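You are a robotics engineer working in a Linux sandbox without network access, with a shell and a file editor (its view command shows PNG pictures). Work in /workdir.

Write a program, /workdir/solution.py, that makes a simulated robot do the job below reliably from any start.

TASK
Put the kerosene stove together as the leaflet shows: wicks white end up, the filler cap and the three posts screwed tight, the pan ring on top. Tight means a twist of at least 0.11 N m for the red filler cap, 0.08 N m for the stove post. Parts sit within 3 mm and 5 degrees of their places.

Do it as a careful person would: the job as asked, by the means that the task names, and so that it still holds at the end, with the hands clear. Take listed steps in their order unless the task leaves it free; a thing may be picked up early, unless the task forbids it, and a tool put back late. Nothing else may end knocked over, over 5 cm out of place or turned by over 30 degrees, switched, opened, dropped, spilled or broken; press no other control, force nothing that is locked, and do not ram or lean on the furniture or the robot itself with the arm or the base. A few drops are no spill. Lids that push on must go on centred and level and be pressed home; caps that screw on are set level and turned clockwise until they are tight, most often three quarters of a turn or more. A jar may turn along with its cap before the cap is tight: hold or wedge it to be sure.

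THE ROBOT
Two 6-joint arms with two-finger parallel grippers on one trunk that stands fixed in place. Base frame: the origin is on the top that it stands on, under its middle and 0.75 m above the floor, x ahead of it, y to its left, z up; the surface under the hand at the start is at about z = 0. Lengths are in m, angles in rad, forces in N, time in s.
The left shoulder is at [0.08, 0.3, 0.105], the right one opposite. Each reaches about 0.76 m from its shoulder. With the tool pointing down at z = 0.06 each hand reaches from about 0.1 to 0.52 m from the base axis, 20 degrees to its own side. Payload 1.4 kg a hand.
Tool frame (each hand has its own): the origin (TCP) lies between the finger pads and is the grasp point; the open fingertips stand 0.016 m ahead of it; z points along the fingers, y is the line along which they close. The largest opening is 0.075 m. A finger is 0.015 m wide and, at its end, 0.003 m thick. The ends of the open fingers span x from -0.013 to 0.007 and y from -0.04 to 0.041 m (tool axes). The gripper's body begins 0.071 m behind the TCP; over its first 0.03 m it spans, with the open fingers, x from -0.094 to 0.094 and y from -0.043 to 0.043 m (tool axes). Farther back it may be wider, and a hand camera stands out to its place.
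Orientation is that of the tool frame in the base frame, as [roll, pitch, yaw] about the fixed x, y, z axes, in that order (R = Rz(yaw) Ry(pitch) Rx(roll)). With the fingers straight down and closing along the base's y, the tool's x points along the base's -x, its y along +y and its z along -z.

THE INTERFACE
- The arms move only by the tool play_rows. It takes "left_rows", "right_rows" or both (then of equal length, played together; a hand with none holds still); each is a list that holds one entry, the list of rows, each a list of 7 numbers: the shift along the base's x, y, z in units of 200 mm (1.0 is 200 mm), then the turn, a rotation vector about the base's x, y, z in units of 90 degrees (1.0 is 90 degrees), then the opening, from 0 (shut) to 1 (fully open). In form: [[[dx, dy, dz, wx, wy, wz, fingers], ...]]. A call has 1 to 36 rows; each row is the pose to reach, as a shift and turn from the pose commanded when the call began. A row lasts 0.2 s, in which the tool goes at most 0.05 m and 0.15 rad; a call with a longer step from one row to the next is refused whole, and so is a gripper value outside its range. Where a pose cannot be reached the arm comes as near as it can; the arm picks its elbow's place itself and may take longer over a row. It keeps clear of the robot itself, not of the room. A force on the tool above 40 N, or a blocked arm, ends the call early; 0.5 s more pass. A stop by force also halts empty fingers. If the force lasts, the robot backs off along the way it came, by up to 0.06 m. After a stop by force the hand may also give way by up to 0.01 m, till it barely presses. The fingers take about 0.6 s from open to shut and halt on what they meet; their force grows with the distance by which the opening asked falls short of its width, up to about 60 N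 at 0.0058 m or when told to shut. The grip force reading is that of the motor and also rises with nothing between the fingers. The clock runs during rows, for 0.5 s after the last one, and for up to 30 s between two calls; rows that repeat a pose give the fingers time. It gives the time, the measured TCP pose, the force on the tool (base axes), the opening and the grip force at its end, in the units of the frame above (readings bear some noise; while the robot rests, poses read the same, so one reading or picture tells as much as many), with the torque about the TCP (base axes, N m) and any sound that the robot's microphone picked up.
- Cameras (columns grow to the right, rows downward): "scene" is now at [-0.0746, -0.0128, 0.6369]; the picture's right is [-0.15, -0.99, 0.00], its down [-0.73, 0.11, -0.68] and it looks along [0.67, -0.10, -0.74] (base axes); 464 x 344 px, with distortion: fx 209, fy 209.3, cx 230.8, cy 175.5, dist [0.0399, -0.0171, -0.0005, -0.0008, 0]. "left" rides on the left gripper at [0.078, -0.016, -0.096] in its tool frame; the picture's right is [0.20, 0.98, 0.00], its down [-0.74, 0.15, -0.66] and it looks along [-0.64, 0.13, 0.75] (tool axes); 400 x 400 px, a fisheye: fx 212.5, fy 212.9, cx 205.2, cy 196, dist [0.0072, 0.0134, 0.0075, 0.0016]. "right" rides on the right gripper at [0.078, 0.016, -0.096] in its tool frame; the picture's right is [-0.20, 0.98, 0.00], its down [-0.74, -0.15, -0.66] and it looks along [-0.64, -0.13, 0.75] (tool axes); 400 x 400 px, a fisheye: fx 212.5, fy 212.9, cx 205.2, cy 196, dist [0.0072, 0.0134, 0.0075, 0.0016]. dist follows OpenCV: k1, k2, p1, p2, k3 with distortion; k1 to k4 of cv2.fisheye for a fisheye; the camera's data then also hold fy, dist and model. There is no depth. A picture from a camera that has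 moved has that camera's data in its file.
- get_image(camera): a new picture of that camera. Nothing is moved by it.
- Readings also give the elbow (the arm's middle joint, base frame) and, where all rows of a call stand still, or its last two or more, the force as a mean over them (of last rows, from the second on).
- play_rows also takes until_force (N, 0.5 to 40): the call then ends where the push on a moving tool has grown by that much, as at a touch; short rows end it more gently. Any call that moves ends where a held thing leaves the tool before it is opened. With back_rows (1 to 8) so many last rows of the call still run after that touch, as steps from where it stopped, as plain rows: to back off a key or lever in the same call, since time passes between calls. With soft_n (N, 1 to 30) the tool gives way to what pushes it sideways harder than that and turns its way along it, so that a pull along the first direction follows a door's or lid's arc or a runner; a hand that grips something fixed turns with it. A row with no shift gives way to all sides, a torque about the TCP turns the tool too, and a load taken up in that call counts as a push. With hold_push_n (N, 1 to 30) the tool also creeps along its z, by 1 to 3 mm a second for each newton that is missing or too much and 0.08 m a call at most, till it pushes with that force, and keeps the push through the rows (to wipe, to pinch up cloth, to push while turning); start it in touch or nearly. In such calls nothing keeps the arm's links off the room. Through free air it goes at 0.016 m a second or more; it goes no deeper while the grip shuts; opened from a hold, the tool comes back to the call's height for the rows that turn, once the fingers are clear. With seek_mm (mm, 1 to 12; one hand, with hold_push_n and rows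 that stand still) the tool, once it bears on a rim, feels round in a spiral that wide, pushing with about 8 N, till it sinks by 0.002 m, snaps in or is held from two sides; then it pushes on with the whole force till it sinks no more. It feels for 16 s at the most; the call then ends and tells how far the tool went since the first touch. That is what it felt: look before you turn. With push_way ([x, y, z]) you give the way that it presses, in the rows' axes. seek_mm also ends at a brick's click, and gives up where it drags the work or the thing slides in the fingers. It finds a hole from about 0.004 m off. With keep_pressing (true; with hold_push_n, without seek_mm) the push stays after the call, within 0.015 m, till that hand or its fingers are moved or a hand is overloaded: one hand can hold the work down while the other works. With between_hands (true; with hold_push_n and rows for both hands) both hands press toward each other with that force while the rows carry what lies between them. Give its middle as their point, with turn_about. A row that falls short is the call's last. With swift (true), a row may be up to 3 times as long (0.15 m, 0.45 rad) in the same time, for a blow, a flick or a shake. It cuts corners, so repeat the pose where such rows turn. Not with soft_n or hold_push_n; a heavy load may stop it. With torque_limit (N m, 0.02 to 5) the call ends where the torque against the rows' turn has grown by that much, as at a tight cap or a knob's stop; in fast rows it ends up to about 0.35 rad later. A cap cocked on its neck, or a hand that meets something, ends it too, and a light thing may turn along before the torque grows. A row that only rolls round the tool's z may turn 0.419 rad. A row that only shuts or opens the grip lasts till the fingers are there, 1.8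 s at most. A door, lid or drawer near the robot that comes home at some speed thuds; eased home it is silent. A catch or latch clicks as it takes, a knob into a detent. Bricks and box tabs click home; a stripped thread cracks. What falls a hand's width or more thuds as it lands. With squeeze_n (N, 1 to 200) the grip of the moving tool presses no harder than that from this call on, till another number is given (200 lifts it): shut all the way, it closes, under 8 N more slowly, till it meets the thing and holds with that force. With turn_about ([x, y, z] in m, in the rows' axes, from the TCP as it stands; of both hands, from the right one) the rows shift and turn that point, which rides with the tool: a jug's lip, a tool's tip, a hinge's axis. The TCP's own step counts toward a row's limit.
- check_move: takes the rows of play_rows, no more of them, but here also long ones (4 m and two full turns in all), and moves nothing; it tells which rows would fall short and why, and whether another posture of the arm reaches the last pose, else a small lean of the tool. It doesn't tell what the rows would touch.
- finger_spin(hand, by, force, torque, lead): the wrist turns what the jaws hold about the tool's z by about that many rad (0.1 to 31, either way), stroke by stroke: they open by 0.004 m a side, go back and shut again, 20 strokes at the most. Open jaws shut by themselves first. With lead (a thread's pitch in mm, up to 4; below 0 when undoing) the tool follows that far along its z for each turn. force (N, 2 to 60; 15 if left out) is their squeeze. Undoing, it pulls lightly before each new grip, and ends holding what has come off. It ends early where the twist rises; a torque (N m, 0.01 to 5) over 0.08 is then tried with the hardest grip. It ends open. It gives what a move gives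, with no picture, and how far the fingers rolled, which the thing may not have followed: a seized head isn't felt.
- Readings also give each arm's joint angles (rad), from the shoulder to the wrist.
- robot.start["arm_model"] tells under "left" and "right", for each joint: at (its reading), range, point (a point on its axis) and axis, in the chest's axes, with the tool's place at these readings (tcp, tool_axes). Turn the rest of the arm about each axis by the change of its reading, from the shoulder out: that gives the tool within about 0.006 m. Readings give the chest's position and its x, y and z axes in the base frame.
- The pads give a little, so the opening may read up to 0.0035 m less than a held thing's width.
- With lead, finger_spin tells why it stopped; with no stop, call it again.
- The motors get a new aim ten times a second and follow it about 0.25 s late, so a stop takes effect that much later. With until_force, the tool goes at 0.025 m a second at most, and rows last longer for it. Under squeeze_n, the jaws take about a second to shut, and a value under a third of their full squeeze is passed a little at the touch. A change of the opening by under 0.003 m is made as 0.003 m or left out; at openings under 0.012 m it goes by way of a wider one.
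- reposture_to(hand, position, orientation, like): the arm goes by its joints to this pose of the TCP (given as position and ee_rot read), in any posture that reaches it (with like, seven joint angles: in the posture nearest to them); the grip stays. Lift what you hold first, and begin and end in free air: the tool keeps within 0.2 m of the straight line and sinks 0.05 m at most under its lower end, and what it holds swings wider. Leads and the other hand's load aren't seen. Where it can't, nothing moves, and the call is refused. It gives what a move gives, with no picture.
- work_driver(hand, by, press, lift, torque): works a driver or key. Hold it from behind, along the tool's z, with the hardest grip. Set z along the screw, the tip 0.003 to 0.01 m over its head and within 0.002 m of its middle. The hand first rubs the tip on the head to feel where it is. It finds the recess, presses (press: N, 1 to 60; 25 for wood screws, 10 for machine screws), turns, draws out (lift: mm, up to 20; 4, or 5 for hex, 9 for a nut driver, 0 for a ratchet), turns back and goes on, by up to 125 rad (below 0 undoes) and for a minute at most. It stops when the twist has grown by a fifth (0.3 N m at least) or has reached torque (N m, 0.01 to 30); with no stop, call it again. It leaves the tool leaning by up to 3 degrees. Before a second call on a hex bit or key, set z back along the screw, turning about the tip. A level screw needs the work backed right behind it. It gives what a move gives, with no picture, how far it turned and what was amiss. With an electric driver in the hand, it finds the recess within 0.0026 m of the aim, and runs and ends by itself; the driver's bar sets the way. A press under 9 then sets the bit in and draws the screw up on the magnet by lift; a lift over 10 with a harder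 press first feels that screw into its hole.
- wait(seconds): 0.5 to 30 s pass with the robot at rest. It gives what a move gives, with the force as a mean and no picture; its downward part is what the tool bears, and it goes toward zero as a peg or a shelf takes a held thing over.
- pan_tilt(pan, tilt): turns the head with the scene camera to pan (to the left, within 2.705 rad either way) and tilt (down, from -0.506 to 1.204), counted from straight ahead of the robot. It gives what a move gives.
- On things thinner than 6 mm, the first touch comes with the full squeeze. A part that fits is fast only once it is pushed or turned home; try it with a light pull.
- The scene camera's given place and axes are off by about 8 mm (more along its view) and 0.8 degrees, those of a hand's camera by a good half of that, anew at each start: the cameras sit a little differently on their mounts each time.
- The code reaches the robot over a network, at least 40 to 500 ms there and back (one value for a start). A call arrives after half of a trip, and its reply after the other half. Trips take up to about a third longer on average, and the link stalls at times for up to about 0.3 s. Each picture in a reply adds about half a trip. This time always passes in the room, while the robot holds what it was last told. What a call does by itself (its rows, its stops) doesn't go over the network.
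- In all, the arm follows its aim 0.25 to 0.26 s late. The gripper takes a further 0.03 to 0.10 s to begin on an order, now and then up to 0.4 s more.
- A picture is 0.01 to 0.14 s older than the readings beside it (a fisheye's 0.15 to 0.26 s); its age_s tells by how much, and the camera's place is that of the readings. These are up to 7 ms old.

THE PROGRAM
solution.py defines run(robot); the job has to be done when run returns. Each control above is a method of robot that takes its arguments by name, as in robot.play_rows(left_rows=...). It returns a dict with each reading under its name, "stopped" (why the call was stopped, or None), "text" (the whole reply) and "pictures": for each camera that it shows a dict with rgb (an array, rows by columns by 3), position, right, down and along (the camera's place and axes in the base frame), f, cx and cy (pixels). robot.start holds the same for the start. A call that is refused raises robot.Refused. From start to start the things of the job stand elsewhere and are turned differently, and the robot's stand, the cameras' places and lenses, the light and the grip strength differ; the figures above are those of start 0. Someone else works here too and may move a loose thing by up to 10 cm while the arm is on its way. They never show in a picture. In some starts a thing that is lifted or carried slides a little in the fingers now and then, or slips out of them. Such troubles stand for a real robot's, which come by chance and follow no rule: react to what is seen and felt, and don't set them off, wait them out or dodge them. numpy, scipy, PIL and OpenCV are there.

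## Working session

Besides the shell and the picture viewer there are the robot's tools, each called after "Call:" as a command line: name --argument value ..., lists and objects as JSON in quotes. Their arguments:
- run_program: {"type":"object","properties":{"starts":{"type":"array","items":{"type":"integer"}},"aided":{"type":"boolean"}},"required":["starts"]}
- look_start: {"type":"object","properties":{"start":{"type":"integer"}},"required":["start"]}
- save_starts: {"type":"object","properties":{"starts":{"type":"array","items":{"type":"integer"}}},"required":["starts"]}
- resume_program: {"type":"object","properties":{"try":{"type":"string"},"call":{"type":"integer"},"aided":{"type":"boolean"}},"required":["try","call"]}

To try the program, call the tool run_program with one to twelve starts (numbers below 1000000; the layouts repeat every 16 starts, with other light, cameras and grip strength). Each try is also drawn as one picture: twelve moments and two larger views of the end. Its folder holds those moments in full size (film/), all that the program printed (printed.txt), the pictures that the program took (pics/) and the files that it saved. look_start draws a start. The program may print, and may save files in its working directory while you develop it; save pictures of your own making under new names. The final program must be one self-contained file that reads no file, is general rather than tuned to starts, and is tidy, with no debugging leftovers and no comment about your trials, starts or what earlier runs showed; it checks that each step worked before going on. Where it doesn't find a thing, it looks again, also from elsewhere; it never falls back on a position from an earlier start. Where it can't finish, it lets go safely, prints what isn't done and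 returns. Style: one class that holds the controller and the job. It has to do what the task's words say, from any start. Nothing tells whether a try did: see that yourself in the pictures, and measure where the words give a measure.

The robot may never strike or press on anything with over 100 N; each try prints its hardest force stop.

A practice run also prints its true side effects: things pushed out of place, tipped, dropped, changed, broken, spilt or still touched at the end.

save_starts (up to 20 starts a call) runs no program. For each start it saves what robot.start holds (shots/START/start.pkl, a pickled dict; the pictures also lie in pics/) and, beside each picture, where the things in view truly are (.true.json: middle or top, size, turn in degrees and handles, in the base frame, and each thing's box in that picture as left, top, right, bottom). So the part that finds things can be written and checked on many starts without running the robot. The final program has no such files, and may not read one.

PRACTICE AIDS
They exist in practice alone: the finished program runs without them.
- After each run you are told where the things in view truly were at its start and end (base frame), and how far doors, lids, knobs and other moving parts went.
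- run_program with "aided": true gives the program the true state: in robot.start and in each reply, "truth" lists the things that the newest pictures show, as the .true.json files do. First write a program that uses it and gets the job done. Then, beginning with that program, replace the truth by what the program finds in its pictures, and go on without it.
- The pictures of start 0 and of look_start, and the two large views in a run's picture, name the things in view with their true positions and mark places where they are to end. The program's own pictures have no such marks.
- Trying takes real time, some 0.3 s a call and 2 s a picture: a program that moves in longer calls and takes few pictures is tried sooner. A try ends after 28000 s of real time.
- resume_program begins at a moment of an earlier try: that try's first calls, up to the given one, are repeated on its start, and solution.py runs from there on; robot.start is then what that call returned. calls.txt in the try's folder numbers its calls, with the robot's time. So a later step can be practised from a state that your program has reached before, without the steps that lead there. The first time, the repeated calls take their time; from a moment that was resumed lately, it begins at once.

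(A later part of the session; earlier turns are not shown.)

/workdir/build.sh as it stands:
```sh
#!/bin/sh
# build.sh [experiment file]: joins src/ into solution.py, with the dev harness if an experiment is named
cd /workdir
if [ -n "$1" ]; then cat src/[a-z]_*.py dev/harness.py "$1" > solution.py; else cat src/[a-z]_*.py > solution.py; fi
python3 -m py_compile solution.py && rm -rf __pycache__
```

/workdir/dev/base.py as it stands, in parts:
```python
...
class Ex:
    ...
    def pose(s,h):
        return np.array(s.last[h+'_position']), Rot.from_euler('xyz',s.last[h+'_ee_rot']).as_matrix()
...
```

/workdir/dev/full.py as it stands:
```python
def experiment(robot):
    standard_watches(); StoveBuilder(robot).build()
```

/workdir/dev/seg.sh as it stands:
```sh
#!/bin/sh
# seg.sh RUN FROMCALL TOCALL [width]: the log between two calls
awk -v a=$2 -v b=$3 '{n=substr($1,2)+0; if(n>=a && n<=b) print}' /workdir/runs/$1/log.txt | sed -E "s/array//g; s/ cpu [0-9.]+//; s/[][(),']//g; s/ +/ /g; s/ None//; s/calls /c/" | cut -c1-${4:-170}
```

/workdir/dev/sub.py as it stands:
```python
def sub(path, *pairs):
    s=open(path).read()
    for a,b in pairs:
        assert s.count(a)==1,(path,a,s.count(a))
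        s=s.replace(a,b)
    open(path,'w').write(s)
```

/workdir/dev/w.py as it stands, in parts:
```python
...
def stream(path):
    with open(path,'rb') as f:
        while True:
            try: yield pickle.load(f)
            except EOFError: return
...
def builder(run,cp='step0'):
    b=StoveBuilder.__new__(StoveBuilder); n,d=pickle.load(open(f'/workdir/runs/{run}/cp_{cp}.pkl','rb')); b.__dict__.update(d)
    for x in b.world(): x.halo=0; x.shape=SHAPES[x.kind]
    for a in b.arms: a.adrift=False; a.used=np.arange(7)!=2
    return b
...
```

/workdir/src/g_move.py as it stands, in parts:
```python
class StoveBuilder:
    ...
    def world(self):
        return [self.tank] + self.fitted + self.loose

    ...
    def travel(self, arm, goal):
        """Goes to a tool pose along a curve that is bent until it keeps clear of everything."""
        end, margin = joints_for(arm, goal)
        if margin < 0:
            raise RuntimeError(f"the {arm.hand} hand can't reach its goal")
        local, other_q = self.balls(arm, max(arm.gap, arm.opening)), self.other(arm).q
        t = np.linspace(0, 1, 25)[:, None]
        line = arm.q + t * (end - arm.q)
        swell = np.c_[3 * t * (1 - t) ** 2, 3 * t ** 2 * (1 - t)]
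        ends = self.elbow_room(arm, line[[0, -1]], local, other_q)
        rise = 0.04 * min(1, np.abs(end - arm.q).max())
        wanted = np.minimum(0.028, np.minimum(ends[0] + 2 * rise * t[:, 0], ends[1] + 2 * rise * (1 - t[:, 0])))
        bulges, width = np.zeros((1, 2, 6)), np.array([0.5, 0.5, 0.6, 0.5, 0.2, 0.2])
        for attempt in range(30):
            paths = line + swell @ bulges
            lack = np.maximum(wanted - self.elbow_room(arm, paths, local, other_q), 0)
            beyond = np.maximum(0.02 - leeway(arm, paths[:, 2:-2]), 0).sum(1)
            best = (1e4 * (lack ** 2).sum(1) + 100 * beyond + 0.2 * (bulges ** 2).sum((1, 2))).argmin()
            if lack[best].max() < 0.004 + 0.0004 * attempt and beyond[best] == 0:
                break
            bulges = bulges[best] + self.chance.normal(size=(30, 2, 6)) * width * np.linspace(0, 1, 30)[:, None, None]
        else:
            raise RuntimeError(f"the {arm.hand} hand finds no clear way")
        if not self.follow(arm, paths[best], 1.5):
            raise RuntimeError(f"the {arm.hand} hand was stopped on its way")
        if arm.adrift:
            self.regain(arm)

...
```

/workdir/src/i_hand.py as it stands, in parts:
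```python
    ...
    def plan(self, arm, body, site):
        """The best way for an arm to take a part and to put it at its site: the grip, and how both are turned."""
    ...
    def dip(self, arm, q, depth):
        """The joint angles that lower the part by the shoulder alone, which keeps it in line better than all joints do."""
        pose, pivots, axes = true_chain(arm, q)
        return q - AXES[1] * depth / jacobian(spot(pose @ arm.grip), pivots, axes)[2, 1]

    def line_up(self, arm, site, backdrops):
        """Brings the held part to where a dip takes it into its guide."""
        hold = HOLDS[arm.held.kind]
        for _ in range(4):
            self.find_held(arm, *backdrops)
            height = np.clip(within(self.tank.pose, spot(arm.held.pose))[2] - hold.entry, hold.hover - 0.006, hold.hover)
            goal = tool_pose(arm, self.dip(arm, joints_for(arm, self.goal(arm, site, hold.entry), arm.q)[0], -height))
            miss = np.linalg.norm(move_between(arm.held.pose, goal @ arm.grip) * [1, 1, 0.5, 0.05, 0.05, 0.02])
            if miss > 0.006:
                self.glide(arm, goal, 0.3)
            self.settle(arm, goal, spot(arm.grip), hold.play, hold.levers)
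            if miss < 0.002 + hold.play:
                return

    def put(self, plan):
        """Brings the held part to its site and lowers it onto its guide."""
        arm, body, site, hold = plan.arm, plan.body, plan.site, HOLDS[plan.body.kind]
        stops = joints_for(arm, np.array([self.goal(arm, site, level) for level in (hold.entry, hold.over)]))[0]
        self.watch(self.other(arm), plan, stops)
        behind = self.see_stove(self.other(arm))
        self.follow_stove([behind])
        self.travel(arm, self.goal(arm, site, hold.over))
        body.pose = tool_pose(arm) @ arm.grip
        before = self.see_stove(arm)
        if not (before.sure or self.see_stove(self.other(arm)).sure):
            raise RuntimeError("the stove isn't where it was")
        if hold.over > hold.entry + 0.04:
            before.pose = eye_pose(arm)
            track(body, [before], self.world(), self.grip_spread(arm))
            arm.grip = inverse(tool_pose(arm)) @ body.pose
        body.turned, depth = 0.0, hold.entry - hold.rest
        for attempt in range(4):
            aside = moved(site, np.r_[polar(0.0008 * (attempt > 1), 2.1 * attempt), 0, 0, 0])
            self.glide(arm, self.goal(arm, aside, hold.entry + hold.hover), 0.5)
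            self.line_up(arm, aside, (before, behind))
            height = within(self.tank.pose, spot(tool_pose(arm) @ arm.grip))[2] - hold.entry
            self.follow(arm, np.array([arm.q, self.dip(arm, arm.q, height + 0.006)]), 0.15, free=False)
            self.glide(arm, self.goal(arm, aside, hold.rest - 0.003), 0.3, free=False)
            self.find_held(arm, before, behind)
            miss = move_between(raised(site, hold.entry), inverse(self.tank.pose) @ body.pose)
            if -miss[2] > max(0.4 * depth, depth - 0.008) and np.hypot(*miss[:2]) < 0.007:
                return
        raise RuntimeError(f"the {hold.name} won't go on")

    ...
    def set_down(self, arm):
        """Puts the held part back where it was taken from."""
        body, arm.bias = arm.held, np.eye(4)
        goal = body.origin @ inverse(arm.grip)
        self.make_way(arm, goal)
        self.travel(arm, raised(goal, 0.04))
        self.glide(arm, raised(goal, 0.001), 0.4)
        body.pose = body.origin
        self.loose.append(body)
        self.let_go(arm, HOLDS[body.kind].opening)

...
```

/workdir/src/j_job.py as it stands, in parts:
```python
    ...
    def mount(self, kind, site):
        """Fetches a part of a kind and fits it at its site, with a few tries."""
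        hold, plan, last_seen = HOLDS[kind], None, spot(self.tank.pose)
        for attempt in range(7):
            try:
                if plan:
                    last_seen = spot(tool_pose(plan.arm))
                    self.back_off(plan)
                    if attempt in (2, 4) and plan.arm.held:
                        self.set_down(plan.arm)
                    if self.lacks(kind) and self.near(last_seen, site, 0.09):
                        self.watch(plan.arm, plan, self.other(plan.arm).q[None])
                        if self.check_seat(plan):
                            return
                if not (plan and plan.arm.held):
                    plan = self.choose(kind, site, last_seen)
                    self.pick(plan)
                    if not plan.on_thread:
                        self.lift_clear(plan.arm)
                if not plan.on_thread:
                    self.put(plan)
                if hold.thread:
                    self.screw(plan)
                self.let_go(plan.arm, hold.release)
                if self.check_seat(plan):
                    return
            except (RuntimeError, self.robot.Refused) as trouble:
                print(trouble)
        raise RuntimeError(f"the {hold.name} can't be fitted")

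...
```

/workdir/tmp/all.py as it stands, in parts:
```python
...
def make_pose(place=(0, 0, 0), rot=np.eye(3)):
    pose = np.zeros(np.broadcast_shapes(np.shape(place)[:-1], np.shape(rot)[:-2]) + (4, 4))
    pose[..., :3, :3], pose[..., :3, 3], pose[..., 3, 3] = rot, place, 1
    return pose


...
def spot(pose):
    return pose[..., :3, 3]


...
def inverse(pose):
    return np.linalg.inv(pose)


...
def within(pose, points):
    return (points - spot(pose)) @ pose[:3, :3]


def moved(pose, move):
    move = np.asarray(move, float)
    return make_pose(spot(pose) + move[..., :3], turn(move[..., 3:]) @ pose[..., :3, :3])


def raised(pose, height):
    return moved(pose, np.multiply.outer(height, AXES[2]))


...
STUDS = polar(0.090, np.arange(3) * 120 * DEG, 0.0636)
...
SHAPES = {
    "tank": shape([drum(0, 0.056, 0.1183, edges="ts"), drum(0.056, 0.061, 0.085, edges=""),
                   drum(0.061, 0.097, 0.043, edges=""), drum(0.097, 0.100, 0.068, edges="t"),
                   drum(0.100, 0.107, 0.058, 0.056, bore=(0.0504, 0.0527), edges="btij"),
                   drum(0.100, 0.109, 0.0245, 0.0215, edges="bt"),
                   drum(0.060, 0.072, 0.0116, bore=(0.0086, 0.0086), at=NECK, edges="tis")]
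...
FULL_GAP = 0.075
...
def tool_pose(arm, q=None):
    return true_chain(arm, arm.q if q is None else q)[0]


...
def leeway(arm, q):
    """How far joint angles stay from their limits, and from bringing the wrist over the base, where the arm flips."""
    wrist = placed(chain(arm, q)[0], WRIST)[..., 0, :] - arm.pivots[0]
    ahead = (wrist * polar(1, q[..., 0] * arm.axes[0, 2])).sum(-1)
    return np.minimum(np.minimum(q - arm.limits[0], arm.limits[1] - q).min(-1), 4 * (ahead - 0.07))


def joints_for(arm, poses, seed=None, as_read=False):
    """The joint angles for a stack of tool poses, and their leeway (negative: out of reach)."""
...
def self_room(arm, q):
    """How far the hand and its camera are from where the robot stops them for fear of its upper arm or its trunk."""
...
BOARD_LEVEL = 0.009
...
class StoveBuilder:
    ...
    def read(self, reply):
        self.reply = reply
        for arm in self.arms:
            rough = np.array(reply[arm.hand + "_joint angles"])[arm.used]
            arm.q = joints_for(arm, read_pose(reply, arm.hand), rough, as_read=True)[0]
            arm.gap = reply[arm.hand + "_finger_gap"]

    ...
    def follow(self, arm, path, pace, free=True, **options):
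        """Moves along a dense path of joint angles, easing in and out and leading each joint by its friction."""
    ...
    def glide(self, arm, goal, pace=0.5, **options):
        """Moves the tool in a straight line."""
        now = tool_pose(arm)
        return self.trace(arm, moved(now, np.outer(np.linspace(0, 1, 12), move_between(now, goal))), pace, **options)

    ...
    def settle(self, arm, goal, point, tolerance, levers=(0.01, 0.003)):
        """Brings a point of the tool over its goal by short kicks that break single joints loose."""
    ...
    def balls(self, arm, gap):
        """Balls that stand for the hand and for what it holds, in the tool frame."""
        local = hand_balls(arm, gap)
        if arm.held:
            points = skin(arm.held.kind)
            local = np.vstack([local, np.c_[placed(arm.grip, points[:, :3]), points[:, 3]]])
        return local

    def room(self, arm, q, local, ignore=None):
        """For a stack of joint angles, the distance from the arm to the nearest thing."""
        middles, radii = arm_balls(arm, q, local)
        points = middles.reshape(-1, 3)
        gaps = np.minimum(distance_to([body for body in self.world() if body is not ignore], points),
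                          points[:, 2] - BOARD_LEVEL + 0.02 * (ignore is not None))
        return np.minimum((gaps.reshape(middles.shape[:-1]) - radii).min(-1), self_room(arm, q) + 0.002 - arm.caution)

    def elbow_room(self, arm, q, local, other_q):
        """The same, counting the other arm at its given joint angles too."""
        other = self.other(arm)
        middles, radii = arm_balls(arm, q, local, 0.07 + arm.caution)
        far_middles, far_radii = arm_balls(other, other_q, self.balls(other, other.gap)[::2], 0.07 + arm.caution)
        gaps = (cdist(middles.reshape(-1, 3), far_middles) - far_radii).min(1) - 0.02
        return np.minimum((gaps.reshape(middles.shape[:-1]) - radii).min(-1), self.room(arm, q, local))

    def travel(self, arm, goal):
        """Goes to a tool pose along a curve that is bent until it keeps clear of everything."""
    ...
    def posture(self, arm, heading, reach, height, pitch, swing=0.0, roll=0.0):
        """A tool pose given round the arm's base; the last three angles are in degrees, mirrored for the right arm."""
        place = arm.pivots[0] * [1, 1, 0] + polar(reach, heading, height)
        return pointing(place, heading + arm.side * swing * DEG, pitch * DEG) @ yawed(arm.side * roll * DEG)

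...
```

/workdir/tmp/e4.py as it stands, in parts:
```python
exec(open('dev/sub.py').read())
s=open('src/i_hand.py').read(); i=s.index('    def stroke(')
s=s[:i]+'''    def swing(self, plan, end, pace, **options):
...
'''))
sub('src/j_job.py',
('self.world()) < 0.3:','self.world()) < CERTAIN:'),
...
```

```bash
cd /workdir && grep -n "PRINT\|=== PICK post" runs/015_start44/log.txt | head -20 | cut -c1-200; grep SEAT runs/015_start44/log.txt | grep post | cut -c1-220
```

```text
261:[362] === PICK post left score 1.01 pitch 35 az -52 -30 sweep 60 [167.5  82.2  -0. ] t 792.2
312:[443] === PICK post right score 0.88 pitch 50 az 60 60 sweep 60 [168.3 -79.9  -0. ] t 1064.5
361:[522] === PICK post right score 1.37 pitch 50 az 59 50 sweep 120 [169.2  -1.6  -0. ] t 1336.9
397:[579] PRINT the post isn't home
401:[582] === PICK post right score 1.51 pitch 50 az 49 50 sweep 120 [-45.  -77.9  58.5] t 1543.7
433:[631] PRINT the post isn't home
437:[634] === PICK post right score 1.43 pitch 50 az 49 50 sweep 120 [-45.  -77.9  59.5] t 1759.1
497:[719] PRINT the right hand has lost its grip on the post
502:[724] === PICK post right score 1.54 pitch 50 az 49 50 sweep 120 [-45.  -77.9  60.7] t 1951.5
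509:[731] PRINT the right hand has lost its grip on the post
514:[736] === PICK post right score 1.56 pitch 50 az 49 50 sweep 120 [-45.  -77.9  61.3] t 1982.2
537:[770] PRINT the post isn't home
541:[773] === PICK post right score 1.52 pitch 50 az 49 50 sweep 120 [-45.  -77.9  60.8] t 2123.4
560:[802] PRINT the right hand has lost its grip on the post
565:[807] === PICK post right score 1.57 pitch 50 az 49 50 sweep 120 [-45.  -77.9  61.2] t 2277.9
580:[826] PRINT the post isn't home
582:[826] PRINT Stopped: the post can't be fitted. Not fitted: post, heat shield, pan ring
584:[827] PRINT calls 827 pics 182 real 5535 cpu 89 MB 316
[443] SEAT post reg UNSURE22/32 86/136 cert 0.66 [ 0.9  1.8 -1.8  0.1  0.1  0.3] ('TRUE', array([90.,  0.]), 64, 'tilt', 0, 'yaw', -62.0, 'tank', array([0.319, 0.051]), -90.0) mine [318.8  54.3  -0.6] t 1064.5 
[522] SEAT post reg 197/296 101/117 cert 0.62 [-0.9 -1.3 -0.7 -0.4 -0.5 -1.1] ('TRUE', array([-44.,  78.]), 64, 'tilt', 0, 'yaw', -91.0, 'tank', array([0.318, 0.053]), -91.0) mine [317.7  56.9  -1. ] t 1336.9 
[579] SEAT post reg 295/407 292/423 cert 0.56 [  4.6   2.   -5.1  -0.8   0.8 -15.7] ('TRUE', array([-46., -78.]), 64, 'tilt', 0, 'yaw', -99.0, 'tank', array([0.318, 0.053]), -91.0) mine [317.7  56.9  -1. ] t 1538.1 
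[631] SEAT post reg 303/404 316/433 cert 0.57 [  5.8   2.5  -4.1   0.    0.1 -13.3] ('TRUE', array([-47., -76.]), 64, 'tilt', 0, 'yaw', -100.0, 'tank', array([0.317, 0.051]), -92.0) mine [317.3  55.   -1.1] t 1753.3 
[770] SEAT post reg 297/403 329/458 cert 0.59 [  6.4   3.4  -2.8   1.1  -1.  -12.3] ('TRUE', array([-47., -77.]), 64, 'tilt', 0, 'yaw', -100.0, 'tank', array([0.318, 0.049]), -91.0) mine [317.3  52.7  -0.7] t 2117.6 
[826] SEAT post reg 299/402 329/447 cert 0.57 [  5.8   2.5  -3.9  -0.1   0.1 -13.4] ('TRUE', array([-46., -77.]), 64, 'tilt', 0, 'yaw', -100.0, 'tank', array([0.318, 0.048]), -91.0) mine [317.3  50.6  -0.7] t 2330.8 
```

```bash
cd /workdir && ./dev/seg.sh 015_start43 456 470; cat dev/w.py; for r in 013_start31; do grep -n "PRINT" runs/$r/log.txt | head; done
```

```text
456 SEAT post reg 161/203 113/129 cert 0.63 0.4 -0. -0.8 -0.4 -0.5 1.7 TRUE -43. 79. 64 tilt 0 yaw -89.0 tank 0.269 0.003 -91.0 mine 274.8 7.8 -1.1 t 1110.3 
456 checkpoint step12
456 === PICK post left score 0.79 pitch 28 az -64 -70 sweep 60 168.2 -2.9 -0. t 1110.3
457 travel c1 right 1. 1. -2.9 t 1116.2
458 travel c1 left 0.7 1.8 1.4 t 1121.8
460 glide c1 left True 2.9 2.5 -7.3 0.6 0.6 0.3
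462 settle c2 0.5 0.7 -1.6 -1. 1.3 0.2
463 set_fingers c1 left gap 0.0144 30.8
463 picked cert 0.69 168. -3.3 -0.7 0. -0. -57.5 gap 0.0144 TRUE 169. -3. 0 tilt 1 
464 lift c1 left 0.045 z 0.182
465 travel c1 right -1.6 0.9 5.3 t 1136.9
467 travel c1 left 0.8 0.9 -3. t 1141.7
469 glide c1 left True 0.5 1.6 -1.2 0.6 0.1 0. 
import pickle,glob,time,sys,json,os
open('/workdir/tmp/all.py','w').write(''.join(open(_f).read() for _f in sorted(glob.glob('/workdir/src/[a-z]_*.py')))); exec(compile(open('/workdir/tmp/all.py').read(),'/workdir/tmp/all.py','exec'))
sys.path.insert(0,'/workdir/dev'); from mont import mont; from zoom import zoom
np.set_printoptions(precision=4,suppress=True,linewidth=170,legacy='1.25')
def start(i): return pickle.load(open(f'/workdir/shots/{i}/start.pkl','rb'))
def truth(i): return json.load(open(glob.glob(f'/workdir/shots/{i}/pics/*scene.true.json')[0]))['things']
def draw(v,bodies,world=None,box=None,s=3,gamma=.65,spacing=3,mask=True,size=None):
    H,W=v.rgb.shape[:2]; x0,y0,x1,y1=[int(a) for a in (box or (0,0,W,H))]; x0=max(x0,0);y0=max(y0,0)
    if size: s=size/(x1-x0)
    z=zoom(v.rgb.astype(np.uint8),x0,y0,x1,y1,s,gamma,0); C=[(255,0,255),(0,255,255),(255,255,0),(255,0,0),(0,80,255)]
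    for i,b in enumerate(bodies):
        P=shown(b,v,world or bodies,spacing)[0]
        if not len(P): continue
        for u,w in project(v,P[in_sight(v,P)] if mask else P): cv2.circle(z,(int((u-x0+.5)*s*16-8),int((w-y0+.5)*s*16-8)),13,C[i%5],-1,cv2.LINE_AA,4)
    return z
def around(v,p,r=50):
    u,w=project(v,np.array(p)); u=int(np.clip(u,r,v.rgb.shape[1]-r)); w=int(np.clip(w,r,v.rgb.shape[0]-r)); return (u-r,w-r,u+r,w+r)

def lastrun(k=-1): return sorted(glob.glob('/workdir/runs/*'),key=lambda p:(int(os.path.basename(p).split('_')[0]),os.path.getmtime(p)))[k]
def mm(m): return (np.r_[m[:3] * 1000, m[3:] / DEG]).round(1)
def show(ims,cols=3,labels=None): mont(ims,'/workdir/tmp/a.png',cols,labels=labels)
def stream(path):
    with open(path,'rb') as f:
        while True:
            try: yield pickle.load(f)
            except EOFError: return
def load(run): return [(n,tag,views,[make_body(x.kind,x.pose) for x in bodies],[make_body(x.kind,x.pose) for x in world]) for n,tag,views,bodies,world in stream(f'/workdir/runs/{run}/views.pkl')]
def load_log(run):
    L=list(stream(f'/workdir/runs/{run}/log.pkl'))
    if len(L)==1 and isinstance(L[0],tuple): return L[0]
    for l in L[1:]:
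        for p in (l[3].get('pictures') or {}).values(): p['rgb']=cv2.imdecode(p['rgb'],1)
    return L[0],L[1:]
def revive(v):
    w=make_view(dict(rgb=v.rgb,right=v.pose[:3,0],down=v.pose[:3,1],along=v.pose[:3,2],position=spot(v.pose),f=v.focal[0],fy=v.focal[1],cx=v.centre[0],cy=v.centre[1],dist=v.dist,model='fisheye' if v.fisheye else ''))
    w.free=v.free.copy(); return w
NAMES = {'wick tube':'wick','wide pierced sleeve':'wide','narrow pierced sleeve':'narrow','black pan ring':'ring','heat shield':'shield','flame spreader':'spreader','red filler cap':'cap','stove post':'post','stove tank':'tank'}
def builder(run,cp='step0'):
    b=StoveBuilder.__new__(StoveBuilder); n,d=pickle.load(open(f'/workdir/runs/{run}/cp_{cp}.pkl','rb')); b.__dict__.update(d)
    for x in b.world(): x.halo=0; x.shape=SHAPES[x.kind]
    for a in b.arms: a.adrift=False; a.used=np.arange(7)!=2
    return b
def all_views(run,upto=1e9,since=0):
    """every hand picture of a run as (call, view), posed by the calibrated arms"""
    b=builder(run); st,LOG=load_log(run); out=[]
    for a in b.arms: a.q=a.rest
    for n,name,kw,o in LOG:
        if n>upto: break
        if 'left_position' in o:
            for a in b.arms: a.q=joints_for(a,read_pose(o,a.hand),a.q,as_read=True)[0]; a.gap=o[a.hand+'_finger_gap']
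        if name=='get_image' and kw['camera']!='scene' and n>=since:
            b.robot=Data(get_image=lambda camera:o); v=b.look(b.arms[kw['camera']=='right']); v.truth=o.get('truth'); v.tool=[tool_pose(a) for a in b.arms]; out.append((n,v))
    return b,st,out
def true_bodies(b,things):
    T=[t for t in things if t['name']=='stove tank'][0]; base=b.tank.pose@make_pose([-T['centre'][0],-T['centre'][1],-.009])
    return [make_body(NAMES[t['name']],base@yawed((t['yaw']+90)*DEG,[*t['centre'][:2],t['foot_top_z'][0]])) for t in things if t['name'] in NAMES and t['name']!='stove tank']
def scatter(series,xr,yr,title='',size=260,step=(10,5),line=False):
    im=np.full((size,size,3),255,np.uint8); X=lambda x:int((x-xr[0])/(xr[1]-xr[0])*size); Y=lambda y:int(size-(y-yr[0])/(yr[1]-yr[0])*size)
    for x in np.arange(np.ceil(xr[0]/step[0])*step[0],xr[1],step[0]): cv2.line(im,(X(x),0),(X(x),size),(120,)*3 if abs(x)<1e-9 else (225,)*3)
    for y in np.arange(np.ceil(yr[0]/step[1])*step[1],yr[1],step[1]): cv2.line(im,(0,Y(y)),(size,Y(y)),(120,)*3 if abs(y)<1e-9 else (225,)*3)
    for s,c in zip(series,[(200,0,0),(0,0,220),(0,150,0),(200,120,0),(150,0,150),(0,150,150)]):
        for x,y in s: cv2.circle(im,(X(x),Y(y)),2,c,-1)
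    cv2.putText(im,title,(25,12),0,.4,(0,0,0)); cv2.rectangle(im,(0,0),(size-1,size-1),(0,0,0)); return im
321:[371] PRINT the left hand was stopped on its way
326:[376] PRINT Stopped: row 1 steps farther than a row can; nothing moved. Not fitted: post, post, heat shield, pan ring
327:[376] PRINT row 1 steps farther than a row can; nothing moved
328:[376] PRINT row 1 steps farther than a row can; nothing moved
329:[376] PRINT row 1 steps farther than a row can; nothing moved
335:[381] PRINT calls 381 pics 141 real 2019 cpu 73 MB 322
```

```bash
cd /workdir && cat > dev/g23.py <<'EOF'
exec(open('/workdir/dev/w.py').read())
b=builder('015_start43','step12'); S=stream('/workdir/runs/015_start43/log.pkl'); next(S)
for n,name,kw,o in S:
    if n in (465,477): b.read(o); print(n,[a.q for a in b.arms],[spot(tool_pose(a)) for a in b.arms])
    if n==477: break
L,R=b.arms; post=[x for x in b.loose if x.kind=='post'][0]; b.loose=[x for x in b.loose if x.kind!='post']; R.opening=FULL_GAP
post.pose=b.tank.pose@raised(make_pose(STUDS[2]*[1,1,0]),0.068)
L.held=post; L.grip=inverse(tool_pose(L))@post.pose
goal=b.posture(R,0.0,0.26,0.25,30,-25); end=joints_for(R,goal)[0]; print(end)
line=R.q+np.linspace(0,1,13)[:,None]*(end-R.q); local=b.balls(R,FULL_GAP)
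print('elbow',b.elbow_room(R,line,local,L.q)); print('room',b.room(R,line,local)); print('self',self_room(R,line)); print('leeway',leeway(R,line))
def fol(arm,path,*a,**k): print('   room',b.elbow_room(R,path,local,L.q).round(3)[::2], 'bulge',np.abs(path-(path[0]+np.linspace(0,1,len(path))[:,None]*(path[-1]-path[0]))).max(0).round(2)); return True
b.follow=fol
for s in range(10):
    b.chance=np.random.default_rng(s); t=time.time()
    try: b.travel(R,goal); print('ok',time.time()-t)
    except RuntimeError as e: print(e,time.time()-t)
EOF
python3 dev/g23.py 2>&1 | cut -c1-200
```

```text
465 [array([ 0.6416,  0.553 ,  0.8826,  1.187 ,  1.3795, -0.3322]), array([ 1.4896, -0.6875,  2.4155,  0.7679,  2.361 ,  0.7654])] [array([0.4375, 0.0096, 0.1822]), array([ 0.1718, -0.0926,  0.1408])]
477 [array([ 1.1696,  0.2286,  1.2486,  1.0882,  1.5213, -0.0846]), array([ 1.4902, -0.6885,  2.4183,  0.7675,  2.362 ,  0.764 ])] [array([ 0.2273, -0.0633,  0.2053]), array([ 0.1718, -0.0931,  0.1401
[-0.1049 -0.1871  1.5157  1.3691  1.3158 -0.5184]
elbow [ 0.0163 -0.0008 -0.0243 -0.0485 -0.066  -0.0713 -0.0616 -0.0401 -0.0116  0.0206  0.0547  0.0866  0.1016]
room [0.0571 0.0517 0.0518 0.0508 0.0537 0.0633 0.0781 0.0803 0.0831 0.0868 0.0914 0.0969 0.103 ]
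self [0.0712 0.0678 0.0673 0.0697 0.0721 0.0741 0.0761 0.0783 0.0811 0.0848 0.0894 0.0949 0.101 ]
leeway [0.3071 0.3346 0.3621 0.3895 0.4167 0.4437 0.4676 0.4175 0.3673 0.3172 0.267  0.2169 0.1668]
   room [0.016 0.026 0.027 0.023 0.023 0.027 0.023 0.023 0.031 0.04  0.059 0.088 0.102] bulge [0.13 0.46 0.2  0.19 0.07 0.05]
ok 0.3864119052886963
   room [0.016 0.028 0.027 0.028 0.029 0.025 0.025 0.027 0.028 0.037 0.055 0.076 0.102] bulge [0.37 0.48 0.22 0.18 0.09 0.06]
ok 0.5212697982788086
   room [0.016 0.016 0.03  0.032 0.044 0.04  0.037 0.05  0.066 0.075 0.083 0.091 0.102] bulge [0.47 0.58 0.4  0.46 0.13 0.09]
ok 0.5305359363555908
   room [0.016 0.017 0.029 0.026 0.038 0.063 0.074 0.096 0.113 0.113 0.115 0.111 0.102] bulge [0.65 0.52 0.36 0.08 0.18 0.32]
ok 0.7687578201293945
   room [0.016 0.029 0.027 0.023 0.024 0.03  0.028 0.027 0.025 0.026 0.026 0.05  0.102] bulge [0.46 0.4  0.12 0.27 0.08 0.03]
ok 0.3063242435455322
   room [0.016 0.014 0.02  0.03  0.03  0.028 0.032 0.044 0.066 0.085 0.089 0.096 0.102] bulge [0.31 0.35 0.37 0.26 0.16 0.04]
ok 1.0441458225250244
   room [0.016 0.018 0.024 0.028 0.024 0.026 0.033 0.034 0.041 0.053 0.071 0.09  0.102] bulge [0.61 0.34 0.25 0.25 0.46 0.14]
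ok 0.33672332763671875
   room [0.016 0.018 0.017 0.016 0.022 0.029 0.039 0.05  0.062 0.074 0.084 0.094 0.102] bulge [0.33 0.49 0.21 0.05 0.02 0.12]
ok 0.9194221496582031
   room [0.016 0.02  0.025 0.027 0.024 0.025 0.033 0.039 0.049 0.066 0.084 0.101 0.102] bulge [0.26 0.6  0.5  0.54 0.13 0.2 ]
ok 0.38515710830688477
   room [0.016 0.024 0.022 0.025 0.026 0.027 0.027 0.027 0.028 0.033 0.046 0.071 0.102] bulge [0.36 0.31 0.1  0.31 0.12 0.15]
ok 0.26961660385131836
```

```bash
cd /workdir && diff old/src_015/g_move.py src/g_move.py; diff old/src_015/d_arm.py src/d_arm.py; cat > dev/g24.py <<'EOF'
exec(open('/workdir/dev/w.py').read())
b=builder('015_start43','step12'); S=stream('/workdir/runs/015_start43/log.pkl'); next(S)
for n,name,kw,o in S:
    if n in (465,477): b.read(o)
    if n==477: break
L,R=b.arms; post=[x for x in b.loose if x.kind=='post'][0]; b.loose=[x for x in b.loose if x.kind!='post']; R.opening=FULL_GAP
print([a.caution for a in b.arms],[x.kind for x in b.world()])
post.pose=b.tank.pose@raised(make_pose(STUDS[2]*[1,1,0]),0.068)
L.held=post; L.grip=inverse(tool_pose(L))@post.pose
goal=b.posture(R,0.0,0.26,0.25,30,-25)
b.follow=lambda *a,**k:True
for s in range(24):
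    b.chance=np.random.default_rng(s); t=time.time(); L.bias=moved(np.eye(4),np.r_[b.chance.normal(size=3)*0.004,0,0,0])
    e=b.elbow_room(R,R.q,b.balls(R,FULL_GAP),L.q)
    try: b.travel(R,goal); print('ok %.3f %.1f'%(e,time.time()-t),end='; ')
    except RuntimeError as x: print('FAIL %.3f'%e,end='; ')
EOF
python3 dev/g24.py 2>&1 | cut -c1-900
```

```text
[0.0, 0.0] ['tank', 'cap', 'wick', 'wick', 'wick', 'wick', 'wick', 'wick', 'narrow', 'wide', 'spreader', 'post', 'post', 'ring', 'shield', 'rack', 'rack', 'rack', 'rack', 'rack', 'rack']
ok 0.018 0.3; ok 0.019 0.7; ok 0.015 0.5; FAIL 0.020; ok 0.018 0.9; ok 0.011 0.6; ok 0.018 0.2; ok 0.016 0.4; ok 0.006 0.6; ok 0.011 0.9; ok 0.010 1.0; ok 0.022 0.4; ok 0.020 0.9; ok 0.020 1.0; FAIL 0.014; ok 0.011 0.7; ok 0.018 0.7; ok 0.019 0.3; ok 0.015 1.2; ok 0.018 0.5; ok 0.021 0.9; ok 0.017 0.3; FAIL 0.007; ok 0.018 0.6; 
```

```bash
cd /workdir && python3 - <<'EOF'
exec(open('dev/sub.py').read())
sub('src/g_move.py',
("""        for attempt in range(30):
            paths = line""","""        for attempt in range(100):
            paths = line"""),
("0.004 + 0.0004 * attempt and","0.004 + 0.0004 * min(attempt, 30) and"),
("""            bulges = bulges[best] + self.chance.normal(size=(30, 2, 6)) * width * np.linspace(0, 1, 30)[:, None, None]
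""","""            steps = self.chance.normal(size=(30, 2, 6)) * width
            bulges = bulges[best] + steps * np.linspace(0, 1, 30)[:, None, None] if attempt % 25 < 24 else 2 * steps
"""))
EOF
sed -i 's/range(24)/range(60)/' dev/g24.py; python3 dev/g24.py 2>&1 | cut -c1-1200
```

```text
[0.0, 0.0] ['tank', 'cap', 'wick', 'wick', 'wick', 'wick', 'wick', 'wick', 'narrow', 'wide', 'spreader', 'post', 'post', 'ring', 'shield', 'rack', 'rack', 'rack', 'rack', 'rack', 'rack']
ok 0.018 0.3; ok 0.019 0.8; ok 0.015 0.5; ok 0.020 1.9; ok 0.018 0.9; ok 0.011 0.6; ok 0.018 0.2; ok 0.016 0.4; ok 0.006 0.6; ok 0.011 0.9; ok 0.010 1.1; ok 0.022 0.4; ok 0.020 0.9; ok 0.020 1.1; ok 0.014 2.5; ok 0.011 0.7; ok 0.018 0.7; ok 0.019 0.3; ok 0.015 1.5; ok 0.018 0.5; ok 0.021 0.9; ok 0.017 0.3; ok 0.007 1.4; ok 0.018 0.5; ok 0.019 0.1; ok 0.016 1.0; ok 0.009 0.8; ok 0.023 0.3; ok 0.013 0.6; ok 0.015 0.8; ok 0.021 0.4; ok 0.017 2.3; ok 0.020 0.4; ok 0.018 1.0; ok 0.020 0.5; ok 0.017 0.3; ok 0.012 1.1; ok 0.016 0.5; ok 0.021 0.5; ok 0.017 0.8; ok 0.009 1.5; ok 0.013 0.4; ok 0.017 0.3; ok 0.017 1.4; ok 0.021 0.3; ok 0.014 0.9; ok 0.017 1.2; ok 0.011 0.5; ok 0.018 3.7; ok 0.021 0.1; ok 0.018 0.7; ok 0.014 1.0; ok 0.014 1.8; ok 0.017 1.5; ok 0.016 0.4; ok 0.014 1.3; ok 0.018 0.6; ok 0.021 0.9; ok 0.011 0.3; ok 0.021 0.5; 
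```

```bash
cd /workdir && python3 - <<'EOF'
exec(open('dev/sub.py').read())
sub('src/i_hand.py',
("""    def line_up(self, arm, site, backdrops):""","""    def lower(self, arm, level):
        \"\"\"Dips the held part's foot to a level above the board.\"\"\"
        height = within(self.tank.pose, spot(tool_pose(arm) @ arm.grip))[2]
        self.follow(arm, np.array([arm.q, self.dip(arm, arm.q, height - level)]), 0.15, free=False)

    def line_up(self, arm, site, backdrops):"""),
("""            height = within(self.tank.pose, spot(tool_pose(arm) @ arm.grip))[2] - hold.entry
            self.follow(arm, np.array([arm.q, self.dip(arm, arm.q, height + 0.006)]), 0.15, free=False)
""","""            self.lower(arm, hold.entry - 0.006)
"""),
("""        self.glide(arm, raised(goal, 0.001), 0.4)
        body.pose = body.origin
""","""        self.glide(arm, raised(goal, 0.01), 0.4)
        self.settle(arm, raised(goal, 0.01), spot(arm.grip), 0.001, (0.03, 0.003))
        self.lower(arm, spot(body.origin)[2] - BOARD_LEVEL - 0.002)
        body.pose = body.origin
"""))
sub('src/j_job.py',
("""                    if attempt in (2, 4) and plan.arm.held:
""","""                    if attempt in (2, 4) and plan.arm.held and stands_well:
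"""),
("""        for attempt in range(7):
            try:
                if plan:""","""        stands_well = SHAPES[kind].radius > SHAPES[kind].height / 4
        for attempt in range(7):
            try:
                if plan:"""))
EOF
./build.sh && cat dev/t_fake.py | head -80 && time python3 dev/t_fake.py 3 2>&1 | tail -8 | cut -c1-200
```

```text
import sys,os,pickle
n=int(sys.argv[1]); d=f'/workdir/tmp/f/start{n}'; os.makedirs(d,exist_ok=True); os.chdir(d); os.system('rm -f log.txt *.pkl')
exec(compile(open('/workdir/solution.py').read(),'/workdir/solution.py','exec')); exec(open('/workdir/dev/fake.py').read())
def register(view,*a): view.doubt=spread(.001,.002); view.matched=view.visible=100; return True
def track(body,views,*a):
    for x in [body]+views: x.doubt=spread(.001,.002); x.matched=x.visible=100
def certainty(*a): return .9
StoveBuilder.grips=lambda *a:True
StoveBuilder.survey=lambda b,v:known_layout(b)
F=Fake(pickle.load(open(f'/workdir/shots/{n}/start.pkl','rb'))); run(F); print('rows',F.rows)
def segd(a,b,c,d):
    s=np.linspace(0,1,9)[:,None]; return cdist(a+s*(b-a),c+s*(d-c)).min()
def parts(arm,q):
    pose,piv,_=chain(arm,q); cam=placed(pose,np.array([[-0.045,0,-0.064],[-0.045,0,-0.17],[0,0,0.],[0,0,-.07]]))
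    return dict(fore=(piv[2],piv[3]),wr=(piv[3],piv[4]),hand=(cam[1],cam[0]),fing=(cam[3],cam[2]))
A={h:make_arm(F.start,h) for h in F.pose}; best={}
for i,(c,h,P) in enumerate(F.trail):
    A[h].q=joints_for(A[h],P,A[h].q,as_read=True)[0]
    X,Y=[parts(a,a.q) for a in A.values()]
    for k in X:
        for j in Y:
            d=round(1000*segd(*X[k],*Y[j])); key='-'.join(sorted((k,j)))
            if d<best.get(key,(999,))[0]: best[key]=(d,c)
print(best)
           ~~~~~~~~~~~^^^^^^^^^^^^^^^^^^^^^^^^^^^^
  File "/workdir/solution.py", line 824, in follow
    if not self.play(arm, np.vstack([(arm.aim + aims[0]) / 2, aims]), **options):
           ~~~~~~~~~^^^^^^^^^^^^^^^^^^^^^^^^^^^^^^^^^^^^^^^^^^^^^^^^^^^^^^^^^^^^
  File "/workdir/solution.py", line 790, in play
    reply = self.robot.play_rows(**{arm.hand + "_rows": [rows.tolist()]}, **options)
  File "<string>", line 9, in play_rows
NameError: name 'Spy' is not defined
real	0m0.832s
user	0m0.890s
sys	0m0.087s
```

```bash
cd /workdir && ./build.sh dev/full.py && time python3 dev/t_fake.py 3 2>&1 | tail -8 | cut -c1-300
```

```text
The stove is assembled.
calls 494 pics 151 real 24 cpu 25 MB 268
rows 4669
{'fore-fore': (216, 162), 'fore-wr': (174, 163), 'fore-hand': (169, 142), 'fing-fore': (180, 485), 'wr-wr': (172, 121), 'hand-wr': (133, 182), 'fing-wr': (143, 486), 'hand-hand': (94, 286), 'fing-hand': (85, 281), 'fing-fing': (69, 286)}
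real	0m25.500s
user	0m25.699s
sys	0m0.501s
```

```bash
cd /workdir && rm -rf old/src_016 && cp -r src old/src_016 && df -h /workdir | tail -1
```

```text
/dev/vda        252G   13G   69G  16% /
```

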